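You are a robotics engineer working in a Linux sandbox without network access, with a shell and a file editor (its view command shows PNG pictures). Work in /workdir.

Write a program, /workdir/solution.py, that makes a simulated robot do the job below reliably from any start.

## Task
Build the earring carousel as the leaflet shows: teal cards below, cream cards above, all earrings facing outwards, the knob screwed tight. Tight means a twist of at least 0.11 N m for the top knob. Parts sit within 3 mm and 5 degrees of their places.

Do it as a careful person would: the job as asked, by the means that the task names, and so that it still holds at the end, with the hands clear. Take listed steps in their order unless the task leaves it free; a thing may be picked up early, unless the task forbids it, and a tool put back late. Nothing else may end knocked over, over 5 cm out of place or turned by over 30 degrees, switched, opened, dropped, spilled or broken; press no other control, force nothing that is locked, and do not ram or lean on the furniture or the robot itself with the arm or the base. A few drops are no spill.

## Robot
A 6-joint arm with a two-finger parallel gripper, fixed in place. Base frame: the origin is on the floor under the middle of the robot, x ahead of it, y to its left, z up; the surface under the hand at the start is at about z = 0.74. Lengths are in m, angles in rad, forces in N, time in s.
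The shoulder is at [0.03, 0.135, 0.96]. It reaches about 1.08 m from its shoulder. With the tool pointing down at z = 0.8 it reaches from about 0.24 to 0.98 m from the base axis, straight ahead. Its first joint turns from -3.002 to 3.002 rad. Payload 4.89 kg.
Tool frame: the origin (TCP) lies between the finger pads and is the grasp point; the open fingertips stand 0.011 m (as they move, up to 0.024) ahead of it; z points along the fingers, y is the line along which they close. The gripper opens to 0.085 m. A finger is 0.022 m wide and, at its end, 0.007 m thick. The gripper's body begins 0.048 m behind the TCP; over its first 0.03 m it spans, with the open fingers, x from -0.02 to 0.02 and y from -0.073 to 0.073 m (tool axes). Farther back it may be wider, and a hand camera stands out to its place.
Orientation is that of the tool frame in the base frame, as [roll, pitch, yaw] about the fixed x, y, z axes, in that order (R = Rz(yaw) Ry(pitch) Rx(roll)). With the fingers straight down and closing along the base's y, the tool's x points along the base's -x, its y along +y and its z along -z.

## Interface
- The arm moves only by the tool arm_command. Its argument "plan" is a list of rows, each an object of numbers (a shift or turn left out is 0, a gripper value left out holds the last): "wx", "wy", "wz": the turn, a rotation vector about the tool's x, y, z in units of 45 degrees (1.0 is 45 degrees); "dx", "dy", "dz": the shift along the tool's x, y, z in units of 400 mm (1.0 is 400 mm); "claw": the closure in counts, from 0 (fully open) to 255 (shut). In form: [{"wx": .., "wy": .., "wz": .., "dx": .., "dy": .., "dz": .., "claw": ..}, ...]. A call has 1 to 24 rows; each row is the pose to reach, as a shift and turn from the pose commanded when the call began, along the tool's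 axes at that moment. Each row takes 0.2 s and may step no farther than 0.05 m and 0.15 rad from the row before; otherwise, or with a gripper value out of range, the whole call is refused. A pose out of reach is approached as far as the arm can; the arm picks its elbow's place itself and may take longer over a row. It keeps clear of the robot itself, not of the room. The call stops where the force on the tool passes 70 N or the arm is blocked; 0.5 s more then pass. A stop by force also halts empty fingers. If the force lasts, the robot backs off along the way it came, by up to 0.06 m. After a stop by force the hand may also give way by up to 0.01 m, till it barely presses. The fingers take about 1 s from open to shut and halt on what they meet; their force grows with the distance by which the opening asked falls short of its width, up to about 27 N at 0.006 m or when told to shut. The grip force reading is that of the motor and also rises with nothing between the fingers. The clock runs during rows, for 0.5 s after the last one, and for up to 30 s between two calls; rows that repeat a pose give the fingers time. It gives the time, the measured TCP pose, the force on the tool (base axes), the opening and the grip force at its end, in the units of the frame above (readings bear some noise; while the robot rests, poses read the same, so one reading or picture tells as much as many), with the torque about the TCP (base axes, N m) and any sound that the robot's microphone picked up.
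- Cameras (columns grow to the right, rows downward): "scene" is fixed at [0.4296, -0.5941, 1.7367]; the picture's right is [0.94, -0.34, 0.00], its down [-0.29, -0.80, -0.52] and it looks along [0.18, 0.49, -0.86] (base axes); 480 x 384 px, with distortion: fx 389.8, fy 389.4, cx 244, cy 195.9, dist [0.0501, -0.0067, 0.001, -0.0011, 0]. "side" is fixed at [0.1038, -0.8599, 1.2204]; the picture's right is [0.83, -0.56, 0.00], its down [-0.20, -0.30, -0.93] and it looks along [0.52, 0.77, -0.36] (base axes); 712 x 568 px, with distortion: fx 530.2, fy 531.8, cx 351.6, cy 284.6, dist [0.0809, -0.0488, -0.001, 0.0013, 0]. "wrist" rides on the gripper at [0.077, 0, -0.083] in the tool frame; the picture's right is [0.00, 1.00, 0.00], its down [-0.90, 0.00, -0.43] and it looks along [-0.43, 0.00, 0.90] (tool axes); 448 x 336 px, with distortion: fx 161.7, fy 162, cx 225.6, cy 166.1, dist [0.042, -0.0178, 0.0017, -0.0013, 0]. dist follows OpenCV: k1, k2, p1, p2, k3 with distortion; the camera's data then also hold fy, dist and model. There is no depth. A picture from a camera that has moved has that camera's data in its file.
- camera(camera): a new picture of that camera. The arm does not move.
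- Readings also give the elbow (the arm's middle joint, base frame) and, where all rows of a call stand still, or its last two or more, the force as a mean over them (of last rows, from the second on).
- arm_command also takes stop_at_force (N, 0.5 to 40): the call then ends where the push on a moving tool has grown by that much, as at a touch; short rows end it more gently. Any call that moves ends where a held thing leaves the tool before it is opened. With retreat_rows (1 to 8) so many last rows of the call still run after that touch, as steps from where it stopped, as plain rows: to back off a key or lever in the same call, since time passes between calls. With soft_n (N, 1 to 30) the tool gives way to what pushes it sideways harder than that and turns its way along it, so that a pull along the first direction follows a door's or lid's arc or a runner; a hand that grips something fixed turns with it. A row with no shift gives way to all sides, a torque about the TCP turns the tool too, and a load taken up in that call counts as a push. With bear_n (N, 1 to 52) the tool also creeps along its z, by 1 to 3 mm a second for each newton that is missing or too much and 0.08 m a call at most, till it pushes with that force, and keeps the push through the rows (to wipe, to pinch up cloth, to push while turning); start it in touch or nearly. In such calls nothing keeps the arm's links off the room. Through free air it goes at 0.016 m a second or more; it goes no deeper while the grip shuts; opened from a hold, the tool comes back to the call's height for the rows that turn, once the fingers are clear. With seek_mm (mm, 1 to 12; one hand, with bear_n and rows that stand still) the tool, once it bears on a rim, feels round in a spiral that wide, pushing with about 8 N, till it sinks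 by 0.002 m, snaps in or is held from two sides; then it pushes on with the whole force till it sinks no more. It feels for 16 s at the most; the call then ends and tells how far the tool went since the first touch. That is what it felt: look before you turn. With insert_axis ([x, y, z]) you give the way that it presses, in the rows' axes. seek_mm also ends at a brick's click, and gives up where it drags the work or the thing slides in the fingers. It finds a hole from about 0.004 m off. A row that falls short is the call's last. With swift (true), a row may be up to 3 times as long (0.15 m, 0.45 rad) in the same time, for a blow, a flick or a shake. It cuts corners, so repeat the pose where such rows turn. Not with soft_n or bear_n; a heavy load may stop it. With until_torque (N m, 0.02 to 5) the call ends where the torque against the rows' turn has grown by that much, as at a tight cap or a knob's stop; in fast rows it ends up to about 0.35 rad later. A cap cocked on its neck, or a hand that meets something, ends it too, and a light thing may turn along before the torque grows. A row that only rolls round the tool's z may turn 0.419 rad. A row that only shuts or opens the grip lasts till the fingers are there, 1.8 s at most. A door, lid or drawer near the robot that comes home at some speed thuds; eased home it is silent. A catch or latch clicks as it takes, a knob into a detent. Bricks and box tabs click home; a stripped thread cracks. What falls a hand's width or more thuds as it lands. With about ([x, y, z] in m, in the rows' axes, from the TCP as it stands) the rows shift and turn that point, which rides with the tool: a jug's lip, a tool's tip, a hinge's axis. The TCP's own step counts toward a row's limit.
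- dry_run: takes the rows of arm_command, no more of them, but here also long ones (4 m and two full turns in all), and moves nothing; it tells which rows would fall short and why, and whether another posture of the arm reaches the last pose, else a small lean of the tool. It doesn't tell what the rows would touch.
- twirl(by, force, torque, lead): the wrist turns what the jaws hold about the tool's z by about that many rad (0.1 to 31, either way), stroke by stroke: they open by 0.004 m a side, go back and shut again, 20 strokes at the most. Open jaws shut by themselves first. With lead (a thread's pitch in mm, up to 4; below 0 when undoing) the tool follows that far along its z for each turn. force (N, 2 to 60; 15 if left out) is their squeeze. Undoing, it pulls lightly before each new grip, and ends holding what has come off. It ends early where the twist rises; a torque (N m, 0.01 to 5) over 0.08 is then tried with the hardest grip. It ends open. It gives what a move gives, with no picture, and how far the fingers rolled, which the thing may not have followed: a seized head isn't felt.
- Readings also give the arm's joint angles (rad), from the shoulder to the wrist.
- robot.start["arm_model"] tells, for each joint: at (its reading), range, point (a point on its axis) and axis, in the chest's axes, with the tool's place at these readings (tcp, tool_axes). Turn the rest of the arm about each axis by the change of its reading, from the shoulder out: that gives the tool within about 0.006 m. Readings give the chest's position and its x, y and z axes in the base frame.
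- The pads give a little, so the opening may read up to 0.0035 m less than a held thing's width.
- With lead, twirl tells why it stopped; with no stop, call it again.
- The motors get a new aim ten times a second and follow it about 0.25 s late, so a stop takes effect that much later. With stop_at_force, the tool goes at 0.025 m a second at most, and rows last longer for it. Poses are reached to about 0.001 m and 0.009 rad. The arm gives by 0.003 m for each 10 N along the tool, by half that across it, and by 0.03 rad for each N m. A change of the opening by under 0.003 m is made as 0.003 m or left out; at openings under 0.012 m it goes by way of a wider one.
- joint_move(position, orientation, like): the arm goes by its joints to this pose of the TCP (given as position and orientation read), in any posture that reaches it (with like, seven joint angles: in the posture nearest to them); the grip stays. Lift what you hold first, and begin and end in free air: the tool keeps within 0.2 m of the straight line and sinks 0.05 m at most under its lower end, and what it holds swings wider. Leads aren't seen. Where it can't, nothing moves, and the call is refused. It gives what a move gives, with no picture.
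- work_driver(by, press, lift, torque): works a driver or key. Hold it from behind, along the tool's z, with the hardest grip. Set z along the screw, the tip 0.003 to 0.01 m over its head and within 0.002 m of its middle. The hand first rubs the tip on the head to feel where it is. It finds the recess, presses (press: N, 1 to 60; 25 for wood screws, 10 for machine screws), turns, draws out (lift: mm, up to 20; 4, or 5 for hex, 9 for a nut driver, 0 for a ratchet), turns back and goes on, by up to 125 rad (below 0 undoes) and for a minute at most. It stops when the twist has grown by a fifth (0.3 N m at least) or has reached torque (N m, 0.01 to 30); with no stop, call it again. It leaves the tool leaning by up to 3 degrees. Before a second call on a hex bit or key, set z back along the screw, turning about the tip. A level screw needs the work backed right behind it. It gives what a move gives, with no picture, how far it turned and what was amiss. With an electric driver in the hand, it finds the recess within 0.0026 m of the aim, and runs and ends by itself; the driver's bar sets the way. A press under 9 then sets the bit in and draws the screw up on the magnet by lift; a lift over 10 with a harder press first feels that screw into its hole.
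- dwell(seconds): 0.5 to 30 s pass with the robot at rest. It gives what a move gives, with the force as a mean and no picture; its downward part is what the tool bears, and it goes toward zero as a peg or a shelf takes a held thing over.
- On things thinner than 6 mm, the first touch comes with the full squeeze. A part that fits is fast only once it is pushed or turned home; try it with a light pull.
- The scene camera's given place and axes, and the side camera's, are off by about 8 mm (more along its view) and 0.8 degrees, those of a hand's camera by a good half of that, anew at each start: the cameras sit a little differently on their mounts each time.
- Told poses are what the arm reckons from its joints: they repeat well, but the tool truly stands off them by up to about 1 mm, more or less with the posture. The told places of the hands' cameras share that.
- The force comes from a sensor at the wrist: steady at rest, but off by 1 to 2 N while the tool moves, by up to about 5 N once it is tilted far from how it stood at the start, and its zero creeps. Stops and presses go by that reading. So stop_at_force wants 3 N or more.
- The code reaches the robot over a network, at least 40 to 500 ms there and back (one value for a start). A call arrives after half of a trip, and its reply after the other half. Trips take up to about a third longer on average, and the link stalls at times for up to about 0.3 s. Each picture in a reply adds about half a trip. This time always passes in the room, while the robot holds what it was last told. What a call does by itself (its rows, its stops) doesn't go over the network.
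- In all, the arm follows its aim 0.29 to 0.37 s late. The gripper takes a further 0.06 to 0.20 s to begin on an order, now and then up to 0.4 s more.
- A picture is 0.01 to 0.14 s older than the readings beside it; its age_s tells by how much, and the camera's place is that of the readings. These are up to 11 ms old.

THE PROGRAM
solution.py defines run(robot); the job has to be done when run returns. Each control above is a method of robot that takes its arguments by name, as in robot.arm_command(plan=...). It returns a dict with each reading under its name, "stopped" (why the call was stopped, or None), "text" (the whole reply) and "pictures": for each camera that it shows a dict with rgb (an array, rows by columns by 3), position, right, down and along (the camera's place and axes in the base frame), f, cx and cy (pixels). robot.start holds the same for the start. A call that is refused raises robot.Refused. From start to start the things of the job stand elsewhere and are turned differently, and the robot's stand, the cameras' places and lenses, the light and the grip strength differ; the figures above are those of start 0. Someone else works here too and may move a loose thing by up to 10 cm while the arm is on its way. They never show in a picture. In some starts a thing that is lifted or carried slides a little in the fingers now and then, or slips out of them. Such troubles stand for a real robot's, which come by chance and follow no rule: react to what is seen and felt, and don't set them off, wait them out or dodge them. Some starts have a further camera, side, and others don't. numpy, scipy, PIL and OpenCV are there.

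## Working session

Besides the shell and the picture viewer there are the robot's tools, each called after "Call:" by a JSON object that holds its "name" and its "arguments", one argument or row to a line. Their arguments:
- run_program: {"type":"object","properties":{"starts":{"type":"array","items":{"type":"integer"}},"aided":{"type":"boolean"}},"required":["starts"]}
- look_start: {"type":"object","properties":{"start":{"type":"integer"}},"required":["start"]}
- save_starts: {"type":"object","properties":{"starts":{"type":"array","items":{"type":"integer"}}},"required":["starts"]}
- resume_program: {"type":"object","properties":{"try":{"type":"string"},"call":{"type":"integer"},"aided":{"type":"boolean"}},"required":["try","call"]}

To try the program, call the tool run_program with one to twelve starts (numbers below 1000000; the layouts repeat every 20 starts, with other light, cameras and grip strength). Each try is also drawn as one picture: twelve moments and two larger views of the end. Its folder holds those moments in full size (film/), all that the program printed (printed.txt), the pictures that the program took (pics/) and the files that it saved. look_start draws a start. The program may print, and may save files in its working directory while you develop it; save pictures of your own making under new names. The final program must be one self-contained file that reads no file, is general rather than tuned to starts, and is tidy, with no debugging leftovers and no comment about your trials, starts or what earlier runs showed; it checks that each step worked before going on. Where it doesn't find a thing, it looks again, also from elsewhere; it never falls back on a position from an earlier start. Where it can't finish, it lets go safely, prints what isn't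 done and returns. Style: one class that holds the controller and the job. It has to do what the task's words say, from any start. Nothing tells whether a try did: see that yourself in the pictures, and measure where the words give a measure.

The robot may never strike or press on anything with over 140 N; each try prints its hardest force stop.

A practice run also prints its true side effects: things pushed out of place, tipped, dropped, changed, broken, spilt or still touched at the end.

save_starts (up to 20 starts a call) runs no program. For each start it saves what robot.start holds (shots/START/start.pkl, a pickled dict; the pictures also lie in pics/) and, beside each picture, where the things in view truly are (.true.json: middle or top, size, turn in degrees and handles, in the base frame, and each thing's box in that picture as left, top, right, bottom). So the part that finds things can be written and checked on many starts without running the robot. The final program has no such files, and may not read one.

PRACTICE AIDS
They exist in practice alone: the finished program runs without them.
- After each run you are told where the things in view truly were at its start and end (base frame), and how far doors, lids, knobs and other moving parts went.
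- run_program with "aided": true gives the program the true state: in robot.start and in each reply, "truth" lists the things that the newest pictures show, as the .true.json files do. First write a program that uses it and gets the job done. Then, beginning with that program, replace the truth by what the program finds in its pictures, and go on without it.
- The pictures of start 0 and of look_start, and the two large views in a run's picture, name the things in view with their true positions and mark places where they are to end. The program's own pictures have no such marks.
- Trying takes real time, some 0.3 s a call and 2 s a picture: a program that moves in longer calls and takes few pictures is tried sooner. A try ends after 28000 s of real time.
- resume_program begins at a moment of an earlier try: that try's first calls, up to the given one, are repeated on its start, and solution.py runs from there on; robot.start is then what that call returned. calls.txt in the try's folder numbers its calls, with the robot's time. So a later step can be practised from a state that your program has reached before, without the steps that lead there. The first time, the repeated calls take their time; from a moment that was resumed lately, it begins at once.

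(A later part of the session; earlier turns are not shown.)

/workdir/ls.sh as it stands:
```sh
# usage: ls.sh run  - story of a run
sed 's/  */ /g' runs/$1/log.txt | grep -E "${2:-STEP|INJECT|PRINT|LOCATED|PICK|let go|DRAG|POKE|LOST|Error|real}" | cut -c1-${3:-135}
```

Call:
{"name": "run_program", "arguments": {
  "starts": [120,121,122,123,124,125],
  "aided": true
}}

```text
start 120: the program ran to its end; ended at 839 s after 391 calls; force stops 0; side effects: none; picture: runs/051_start120/film.png
truly, at the start (base frame, m): carousel foot middle [0.538, -0.06, 0.842], turned 79.0 degrees; bearing ring middle [0.797, 0.428, 0.745], turned 68.0 degrees; spacer tube middle [0.786, 0.105, 0.767], turned -164.0 degrees; large tier middle [0.469, 0.152, 0.76], turned -132.0 degrees; earring card middle [0.718, 0.209, 0.782], turned -94.0 degrees; earring card middle [0.705, 0.005, 0.782], turned -94.0 degrees; earring card middle [0.807, -0.246, 0.782], turned -87.0 degrees; earring card middle [0.81, -0.313, 0.782], turned -87.0 degrees; small tier middle [0.49, -0.281, 0.775], turned -128.0 degrees; earring card middle [0.713, 0.141, 0.782], turned -94.0 degrees; earring card middle [0.7, -0.063, 0.782], turned -94.0 degrees; earring card middle [0.803, -0.178, 0.782], turned -87.0 degrees; earring card middle [0.817, -0.449, 0.782], turned -87.0 degrees; top knob middle [0.694, -0.358, 0.749], turned 153.0 degrees; earring card middle [0.709, 0.073, 0.782], turned -94.0 degrees; card rack middle [0.711, 0.073, 0.751], turned -94.0 degrees
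truly, at the end (base frame, m): carousel foot middle [0.538, -0.06, 0.842], turned 79.0 degrees; bearing ring middle [0.538, -0.06, 0.761], turned -19.0 degrees; spacer tube middle [0.538, -0.059, 0.834], turned -179.0 degrees; large tier middle [0.538, -0.06, 0.786], turned -134.0 degrees; earring card middle [0.58, -0.016, 0.806], turned 136.0 degrees; earring card middle [0.496, -0.103, 0.806], turned -44.0 degrees; earring card middle [0.493, -0.019, 0.806], turned -134.0 degrees; earring card middle [0.582, -0.101, 0.806], turned 46.0 degrees; small tier middle [0.538, -0.06, 0.896], turned -134.0 degrees; earring card middle [0.565, -0.031, 0.901], turned 136.0 degrees; earring card middle [0.509, -0.091, 0.901], turned -44.0 degrees; earring card middle [0.569, -0.09, 0.901], turned 46.0 degrees; earring card middle [0.507, -0.031, 0.901], turned -134.0 degrees; top knob middle [0.538, -0.06, 0.941], turned 158.0 degrees; earring card middle [0.709, 0.073, 0.782], turned -94.0 degrees; card rack middle [0.711, 0.073, 0.751], turned -94.0 degrees
Setback at the knob: the knob is not where it was.
Setback at cream card 2: the arm stopped in row 4: the held thing left the tool; the commanded pose is now the measured one.
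The carousel is built.

start 121: the program ran to its end; ended at 941 s after 441 calls; force stops 0; side effects: none; picture: runs/051_start121/film.png
truly, at the start (base frame, m): carousel foot middle [0.522, -0.202, 0.842], turned 178.0 degrees; bearing ring middle [0.617, 0.223, 0.745], turned 160.0 degrees; spacer tube middle [0.598, 0.156, 0.767], turned -3.0 degrees; large tier middle [0.545, 0.011, 0.76], turned 19.0 degrees; earring card middle [0.684, 0.153, 0.782], turned -89.0 degrees; earring card middle [0.688, -0.051, 0.782], turned -89.0 degrees; earring card middle [0.743, -0.382, 0.782], turned -90.0 degrees; earring card middle [0.743, -0.45, 0.782], turned -90.0 degrees; small tier middle [0.613, -0.374, 0.775], turned -78.0 degrees; earring card middle [0.685, 0.085, 0.782], turned -89.0 degrees; earring card middle [0.69, -0.119, 0.782], turned -89.0 degrees; earring card middle [0.743, -0.314, 0.782], turned -90.0 degrees; earring card middle [0.743, -0.586, 0.782], turned -90.0 degrees; top knob middle [0.594, -0.634, 0.749], turned 8.0 degrees
truly, at the end (base frame, m): carousel foot middle [0.522, -0.202, 0.842], turned 178.0 degrees; bearing ring middle [0.522, -0.201, 0.761], turned 134.0 degrees; spacer tube middle [0.522, -0.202, 0.834], turned -26.0 degrees; large tier middle [0.522, -0.201, 0.786], turned 19.0 degrees; earring card middle [0.578, -0.181, 0.806], turned 109.0 degrees; earring card middle [0.465, -0.222, 0.806], turned -71.0 degrees; earring card middle [0.502, -0.144, 0.806], turned -161.0 degrees; earring card middle [0.542, -0.259, 0.806], turned 19.0 degrees; small tier middle [0.522, -0.202, 0.896], turned -72.0 degrees; earring card middle [0.508, -0.161, 0.901], turned -162.0 degrees; earring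 card middle [0.535, -0.242, 0.901], turned 18.0 degrees; earring card middle [0.562, -0.189, 0.901], turned 108.0 degrees; earring card middle [0.481, -0.216, 0.901], turned -72.0 degrees; top knob middle [0.522, -0.202, 0.941], turned 154.0 degrees; earring card middle [0.687, 0.017, 0.782], turned -89.0 degrees
Setback at the small tier: the arm stopped in row 6: the held thing left the tool; the commanded pose is now the measured one.
Setback at cream card 2: the arm stopped in row 11: the held thing left the tool; the commanded pose is now the measured one.
The carousel is built.

start 122: the program ran to its end; ended at 972 s after 479 calls; force stops 0; side effects: none; picture: runs/051_start122/film.png
truly, at the start (base frame, m): carousel foot middle [0.647, -0.149, 0.842], turned 2.0 degrees; bearing ring middle [0.723, 0.202, 0.745], turned 168.0 degrees; spacer tube middle [0.861, 0.309, 0.767], turned -126.0 degrees; large tier middle [0.653, 0.041, 0.76], turned -77.0 degrees; earring card middle [0.846, 0.191, 0.782], turned -90.0 degrees; earring card middle [0.847, -0.013, 0.782], turned -90.0 degrees; earring card middle [0.863, -0.262, 0.782], turned -89.0 degrees; earring card middle [0.864, -0.33, 0.782], turned -89.0 degrees; small tier middle [0.7, -0.381, 0.775], turned -73.0 degrees; earring card middle [0.846, 0.123, 0.782], turned -90.0 degrees; earring card middle [0.848, -0.081, 0.782], turned -90.0 degrees; earring card middle [0.861, -0.194, 0.782], turned -89.0 degrees; earring card middle [0.867, -0.466, 0.782], turned -89.0 degrees; top knob middle [0.682, -0.49, 0.749], turned 146.0 degrees
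truly, at the end (base frame, m): carousel foot middle [0.647, -0.149, 0.842], turned 2.0 degrees; bearing ring middle [0.648, -0.149, 0.761], turned 161.0 degrees; spacer tube middle [0.647, -0.149, 0.834], turned -113.0 degrees; large tier middle [0.647, -0.149, 0.786], turned -66.0 degrees; earring card middle [0.622, -0.094, 0.806], turned -156.0 degrees; earring card middle [0.702, -0.125, 0.806], turned 114.0 degrees; earring card middle [0.672, -0.204, 0.806], turned 24.0 degrees; earring card middle [0.591, -0.174, 0.806], turned -66.0 degrees; small tier middle [0.647, -0.149, 0.896], turned -66.0 degrees; earring card middle [0.63, -0.11, 0.901], turned -156.0 degrees; earring card middle [0.685, -0.132, 0.901], turned 114.0 degrees; earring card middle [0.665, -0.188, 0.901], turned 24.0 degrees; earring card middle [0.609, -0.167, 0.901], turned -66.0 degrees; top knob middle [0.647, -0.149, 0.941], turned 150.0 degrees; card rack middle [0.866, -0.33, 0.751], turned -89.0 degrees; earring card middle [0.865, -0.398, 0.782], turned -89.0 degrees
Setback at teal card 3: the arm stopped in row 4: the held thing left the tool; the commanded pose is now the measured one.
Setback at teal card 4: the arm stopped in row 10: the held thing left the tool; the commanded pose is now the measured one.
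Setback at cream card 4: the arm stopped in row 4: the held thing left the tool; the commanded pose is now the measured one.
The carousel is built.

start 123: the program ran to its end; ended at 842 s after 397 calls; force stops 0; side effects: none; picture: runs/051_start123/film.png
truly, at the start (base frame, m): carousel foot middle [0.628, -0.001, 0.842], turned -95.0 degrees; bearing ring middle [0.637, 0.35, 0.745], turned 12.0 degrees; spacer tube middle [0.492, 0.218, 0.767], turned 173.0 degrees; large tier middle [0.62, 0.18, 0.76], turned -84.0 degrees; earring card middle [0.759, 0.251, 0.782], turned -85.0 degrees; earring card middle [0.777, 0.048, 0.782], turned -85.0 degrees; earring card middle [0.693, -0.202, 0.782], turned -80.0 degrees; earring card middle [0.704, -0.269, 0.782], turned -80.0 degrees; small tier middle [0.485, -0.2, 0.775], turned 87.0 degrees; earring card middle [0.765, 0.183, 0.782], turned -85.0 degrees; earring card middle [0.783, -0.02, 0.782], turned -85.0 degrees; earring card middle [0.681, -0.135, 0.782], turned -80.0 degrees; earring card middle [0.727, -0.403, 0.782], turned -80.0 degrees; top knob middle [0.539, -0.379, 0.749], turned -95.0 degrees; earring card middle [0.771, 0.116, 0.782], turned -85.0 degrees; card rack middle [0.773, 0.116, 0.751], turned -85.0 degrees
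truly, at the end (base frame, m): carousel foot middle [0.628, -0.001, 0.842], turned -95.0 degrees; bearing ring middle [0.628, -0.002, 0.761], turned -47.0 degrees; spacer tube middle [0.628, -0.002, 0.834], turned -178.0 degrees; large tier middle [0.628, -0.001, 0.786], turned -89.0 degrees; earring card middle [0.568, -0.003, 0.806], turned -89.0 degrees; earring card middle [0.687, 0.001, 0.806], turned 91.0 degrees; earring card middle [0.628, 0.058, 0.806], turned -179.0 degrees; earring card middle [0.63, -0.062, 0.806], turned 1.0 degrees; small tier middle [0.628, -0.002, 0.896], turned 92.0 degrees; earring card middle [0.629, -0.044, 0.901], turned 2.0 degrees; earring card middle [0.627, 0.041, 0.901], turned -178.0 degrees; earring card middle [0.669, 0.0, 0.901], turned 92.0 degrees; earring card middle [0.585, -0.003, 0.901], turned -88.0 degrees; top knob middle [0.628, -0.001, 0.941], turned -89.0 degrees; earring card middle [0.771, 0.116, 0.782], turned -85.0 degrees; card rack middle [0.773, 0.116, 0.751], turned -85.0 degrees
Setback at the ring: the arm stopped in row 24: the held thing left the tool; the commanded pose is now the measured one.
The carousel is built.

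start 124: the program ran to its end; ended at 905 s after 463 calls; force stops 0; side effects: none; picture: runs/051_start124/film.png
truly, at the start (base frame, m): carousel foot middle [0.591, -0.166, 0.842], turned -94.0 degrees; bearing ring middle [0.609, 0.195, 0.745], turned 50.0 degrees; spacer tube middle [0.55, 0.229, 0.767], turned -92.0 degrees; large tier middle [0.591, 0.057, 0.76], turned 89.0 degrees; earring card middle [0.754, 0.245, 0.782], turned -78.0 degrees; earring card middle [0.797, 0.046, 0.782], turned -78.0 degrees; earring card middle [0.752, -0.28, 0.782], turned -86.0 degrees; earring card middle [0.756, -0.348, 0.782], turned -86.0 degrees; small tier middle [0.54, -0.413, 0.775], turned 1.0 degrees; earring card middle [0.768, 0.179, 0.782], turned -78.0 degrees; earring card middle [0.811, -0.021, 0.782], turned -78.0 degrees; earring card middle [0.747, -0.213, 0.782], turned -86.0 degrees; earring card middle [0.766, -0.484, 0.782], turned -86.0 degrees; top knob middle [0.743, -0.62, 0.749], turned 9.0 degrees
truly, at the end (base frame, m): carousel foot middle [0.591, -0.166, 0.842], turned -94.0 degrees; bearing ring middle [0.591, -0.166, 0.761], turned 90.0 degrees; spacer tube middle [0.591, -0.166, 0.834], turned -81.0 degrees; large tier middle [0.591, -0.166, 0.786], turned 90.0 degrees; earring card middle [0.591, -0.105, 0.806], turned -180.0 degrees; earring card middle [0.591, -0.227, 0.806], turned 0.0 degrees; earring card middle [0.652, -0.166, 0.806], turned 90.0 degrees; earring card middle [0.53, -0.166, 0.806], turned -90.0 degrees; small tier middle [0.591, -0.166, 0.896], turned 0.0 degrees; earring card middle [0.591, -0.124, 0.901], turned -180.0 degrees; earring card middle [0.591, -0.209, 0.901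], turned 0.0 degrees; earring card middle [0.633, -0.166, 0.901], turned 90.0 degrees; earring card middle [0.548, -0.167, 0.901], turned -90.0 degrees; top knob middle [0.591, -0.166, 0.941], turned 19.0 degrees
Setback at teal card 3: the arm stopped in row 4: the held thing left the tool; the commanded pose is now the measured one.
Setback at the knob: the arm stopped in row 6: the held thing left the tool; the commanded pose is now the measured one.
The carousel is built.

start 125: the program ran to its end; ended at 766 s after 364 calls; force stops 0; side effects: none; picture: runs/051_start125/film.png
truly, at the start (base frame, m): carousel foot middle [0.632, -0.101, 0.842], turned 21.0 degrees; bearing ring middle [1.007, 0.184, 0.745], turned -172.0 degrees; spacer tube middle [0.677, 0.358, 0.767], turned -74.0 degrees; large tier middle [0.575, 0.157, 0.76], turned -152.0 degrees; earring card middle [0.819, 0.391, 0.782], turned -79.0 degrees; earring card middle [0.857, 0.191, 0.782], turned -79.0 degrees; earring card middle [0.847, -0.141, 0.782], turned -95.0 degrees; earring card middle [0.841, -0.209, 0.782], turned -95.0 degrees; small tier middle [0.635, -0.289, 0.775], turned -122.0 degrees; earring card middle [0.831, 0.325, 0.782], turned -79.0 degrees; earring card middle [0.87, 0.124, 0.782], turned -79.0 degrees; earring card middle [0.853, -0.074, 0.782], turned -95.0 degrees; earring card middle [0.83, -0.345, 0.782], turned -95.0 degrees; top knob middle [0.751, -0.44, 0.749], turned 165.0 degrees; earring card middle [0.836, -0.277, 0.782], turned -95.0 degrees
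truly, at the end (base frame, m): carousel foot middle [0.632, -0.101, 0.842], turned 21.0 degrees; bearing ring middle [0.632, -0.1, 0.761], turned -161.0 degrees; spacer tube middle [0.632, -0.101, 0.834], turned -74.0 degrees; large tier middle [0.632, -0.101, 0.786], turned -159.0 degrees; earring card middle [0.689, -0.08, 0.806], turned 111.0 degrees; earring card middle [0.576, -0.123, 0.806], turned -69.0 degrees; earring card middle [0.61, -0.045, 0.806], turned -159.0 degrees; earring card middle [0.653, -0.156, 0.806], turned 21.0 degrees; small tier middle [0.632, -0.1, 0.896], turned -159.0 degrees; earring card middle [0.617, -0.06, 0.901], turned -159.0 degrees; earring card middle [0.648, -0.14, 0.901], turned 21.0 degrees; earring card middle [0.671, -0.084, 0.901], turned 111.0 degrees; earring card middle [0.592, -0.116, 0.901], turned -69.0 degrees; top knob middle [0.632, -0.101, 0.941], turned 170.0 degrees; earring card middle [0.837, -0.277, 0.782], turned -95.0 degrees; card rack middle [0.844, -0.209, 0.751], turned -95.0 degrees
The carousel is built.
```

```bash
cd /workdir; ls runs/051_start120; for n in 120 121 122 123 124 125; do echo == $n; sh ls.sh 051_start$n "INJECT|PRINT|LOCATED|DRAG|POKE|Error|real|REHEARSE|SHORT|MOVED|SLIDE|BUG" 170 | grep -v "DRAG True"; done
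```

```text
calls.txt
film
film.png
log.pkl
log.txt
pic0.pkl
pic1.pkl
pics
printed.txt
solution.py
== 120
[142 269s] SLIDE teal card world [ 0.8 -0.7 -4.6] tilt 0.0 -> 0.0 at [0.579, -0.017, 0.83] after 7.2 w 0.0021
[236 432s] PRINT Setback at the knob: the knob is not where it was.
[244 442s] LOCATED knob at [ 618.1 -359.8 8.2] lean 0 x_up 0.00 top 0 base None err [ 0.1 0.2 -0.9] yaw 0.0 tilt 0
[300 686s] SLIDE cream card world [ 0.1 -0.3 -28.4] tilt 0.0 -> 1.0 at [0.804, -0.178, 0.782] after 1.6 w 0.0
[300 688s] PRINT Setback at cream card 2: the arm stopped in row 4: the held thing left the tool; the commanded pose is now the measured one.
[312 708s] LOCATED cream card at [ 804.8 -176.9 42. ] lean 0 x_up 0.00 top 0 base rack err [ 0.8 1.1 -0.1] yaw -0.3 tilt 1
[327 732s] SLIDE cream card world [-0.1 -1.6 -1.4] tilt 1.0 -> 0.0 at [0.568, -0.089, 0.906] after 11.4 w 0.0021
[391 839s] PRINT The carousel is built.
[391 839s] real 840 cpu 96 pics 88
== 121
[228 392s] SLIDE small tier world [ -1.4 0.1 -40. ] tilt 0.0 -> 0.0 at [0.612, -0.374, 0.775] after 1.7 w 0.0
[228 394s] PRINT Setback at the small tier: the arm stopped in row 6: the held thing left the tool; the commanded pose is now the measured one.
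[236 406s] LOCATED small tier at [ 612.4 -373.8 35. ] lean 0 x_up 0.00 top 0 base None err [ 0.4 0.2 -0. ] yaw 0.4 tilt 0
[271 456s] SLIDE knob world [-0.1 -0. -1.9] tilt 0.0 -> 0.0 at [0.521, -0.201, 0.967] after 6.8 w 0.0255
[315 695s] SLIDE cream card world [-68.6 57.6 -80.8] tilt 0.0 -> 3.0 at [0.542, -0.259, 0.806] after 4.6 w 0.0
[315 698s] PRINT Setback at cream card 2: the arm stopped in row 11: the held thing left the tool; the commanded pose is now the measured one.
[323 708s] LOCATED cream card at [ 612.2 -342.4 1. ] lean 90 x_up -1.00 top -136 base None err [ 0.2 -0.4 -1. ] yaw -15.4 tilt 90
[372 821s] SLIDE cream card world [ 0.9 -0.5 -0.3] tilt 92.0 -> 22.0 at [0.321, -0.268, 0.823] after 7.7 w 0.0021
[373 827s] SLIDE cream card world [0.4 0.6 1. ] tilt 22.0 -> 0.0 at [0.559, -0.188, 0.93] after 12.2 w 0.0021
[441 941s] PRINT The carousel is built.
[441 941s] real 948 cpu 114 pics 91
== 122
[135 245s] SLIDE teal card world [ -2.1 -0.1 -28.6] tilt 0.0 -> 2.0 at [0.845, 0.191, 0.782] after 1.6 w 0.0
[135 247s] PRINT Setback at teal card 3: the arm stopped in row 4: the held thing left the tool; the commanded pose is now the measured one.
[143 258s] LOCATED teal card at [846. 190.4 42. ] lean 0 x_up 0.00 top 0 base rack err [ 1. -0.6 0.2] yaw 0.4 tilt 2
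[176 306s] SLIDE teal card world [-14.8 28.2 -79.4] tilt 0.0 -> 90.0 at [0.761, 0.007, 0.742] after 4.2 w 0.0
[176 309s] PRINT Setback at teal card 4: the arm stopped in row 10: the held thing left the tool; the commanded pose is now the measured one.
[184 319s] LOCATED teal card at [760.8 6.4 1. ] lean 90 x_up -1.00 top 145 base None err [-0.2 -0.6 -0.8] yaw -31.6 tilt 90
[243 457s] SLIDE teal card world [ 0. -0.2 0.8] tilt 91.0 -> 28.0 at [0.495, -0.12, 0.813] after 7.9 w 0.0019
[244 464s] SLIDE teal card world [0.1 0.2 0.2] tilt 28.0 -> 0.0 at [0.701, -0.124, 0.837] after 12.0 w 0.0019
[247 469s] MOVED earring card [0.594, -0.173, 0.806] -66.0 0 -> [0.592, -0.173, 0.808] -66.0 2 tool [0.6962, -0.1163, 0.8633]
[352 784s] SLIDE cream card world [ 0.3 0.3 -9.2] tilt 0.0 -> 0.0 at [0.61, -0.166, 0.921] after 6.1 w 0.0019
[413 877s] SLIDE cream card world [ -1.1 -0.1 -29.1] tilt 0.0 -> 1.0 at [0.847, -0.081, 0.782] after 1.5 w 0.0
[413 878s] PRINT Setback at cream card 4: the arm stopped in row 4: the held thing left the tool; the commanded pose is now the measured one.
[424 892s] LOCATED cream card at [848.2 -81.5 42. ] lean 0 x_up 0.00 top 0 base rack err [ 1.2 -0.5 0.2] yaw -0.5 tilt 1
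[479 972s] PRINT The carousel is built.
[479 972s] real 1010 cpu 120 pics 98
== 123
[52 108s] SLIDE ring world [ -43.9 -14.1 -147.9] tilt 0.0 -> 0.0 at [0.467, 0.142, 0.745] after 9.0 w 0.0
[52 115s] PRINT Setback at the ring: the arm stopped in row 24: the held thing left the tool; the commanded pose is now the measured one.
[60 126s] LOCATED ring at [467.5 141.9 4.2] lean 0 x_up 0.00 top 0 base None err [ 0.5 -0.1 -0.6] yaw 0.0 tilt 0
[372 797s] SLIDE cream card world [-0.5 0.6 -6.2] tilt 0.0 -> 1.0 at [0.669, 0.001, 0.913] after 11.6 w 0.0019
[397 842s] PRINT The carousel is built.
[397 842s] real 877 cpu 95 pics 88
== 124
[55 114s] SLIDE ring world [-0.9 -3.2 -1.5] tilt 0.0 -> 6.0 at [0.59, -0.17, 0.957] after 7.1 w 0.0311
[65 132s] SLIDE ring world [ 0.3 0.2 -0.3] tilt 6.0 -> 1.0 at [0.591, -0.167, 0.761] after 27.6 w 0.0308
[152 279s] SLIDE teal card world [ -1.3 -0.1 -28.6] tilt 0.0 -> 2.0 at [0.797, 0.046, 0.782] after 1.7 w 0.0
[152 281s] PRINT Setback at teal card 3: the arm stopped in row 4: the held thing left the tool; the commanded pose is now the measured one.
[160 291s] LOCATED teal card at [797.6 46.9 42. ] lean 0 x_up 0.00 top 0 base rack err [ 0.6 0.9 -0.1] yaw 0.2 tilt 2
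[288 493s] SLIDE knob world [ 3.6 2.2 -40. ] tilt 0.0 -> 0.0 at [0.424, -0.498, 0.749] after 1.8 w 0.0
[288 494s] PRINT Setback at the knob: the arm stopped in row 6: the held thing left the tool; the commanded pose is now the measured one.
[296 505s] LOCATED knob at [ 424.1 -497.2 8.2] lean 0 x_up 0.00 top 0 base None err [ 0.1 0.8 -0.9] yaw 0.0 tilt 0
[442 870s] MOVED earring card [0.59, -0.207, 0.901] -1.0 0 -> [0.592, -0.209, 0.901] 0.0 3 tool [0.6314, -0.1593, 0.9532]
[463 905s] PRINT The carousel is built.
[463 905s] real 985 cpu 98 pics 99
== 125
[364 766s] PRINT The carousel is built.
[364 766s] real 800 cpu 84 pics 80
```

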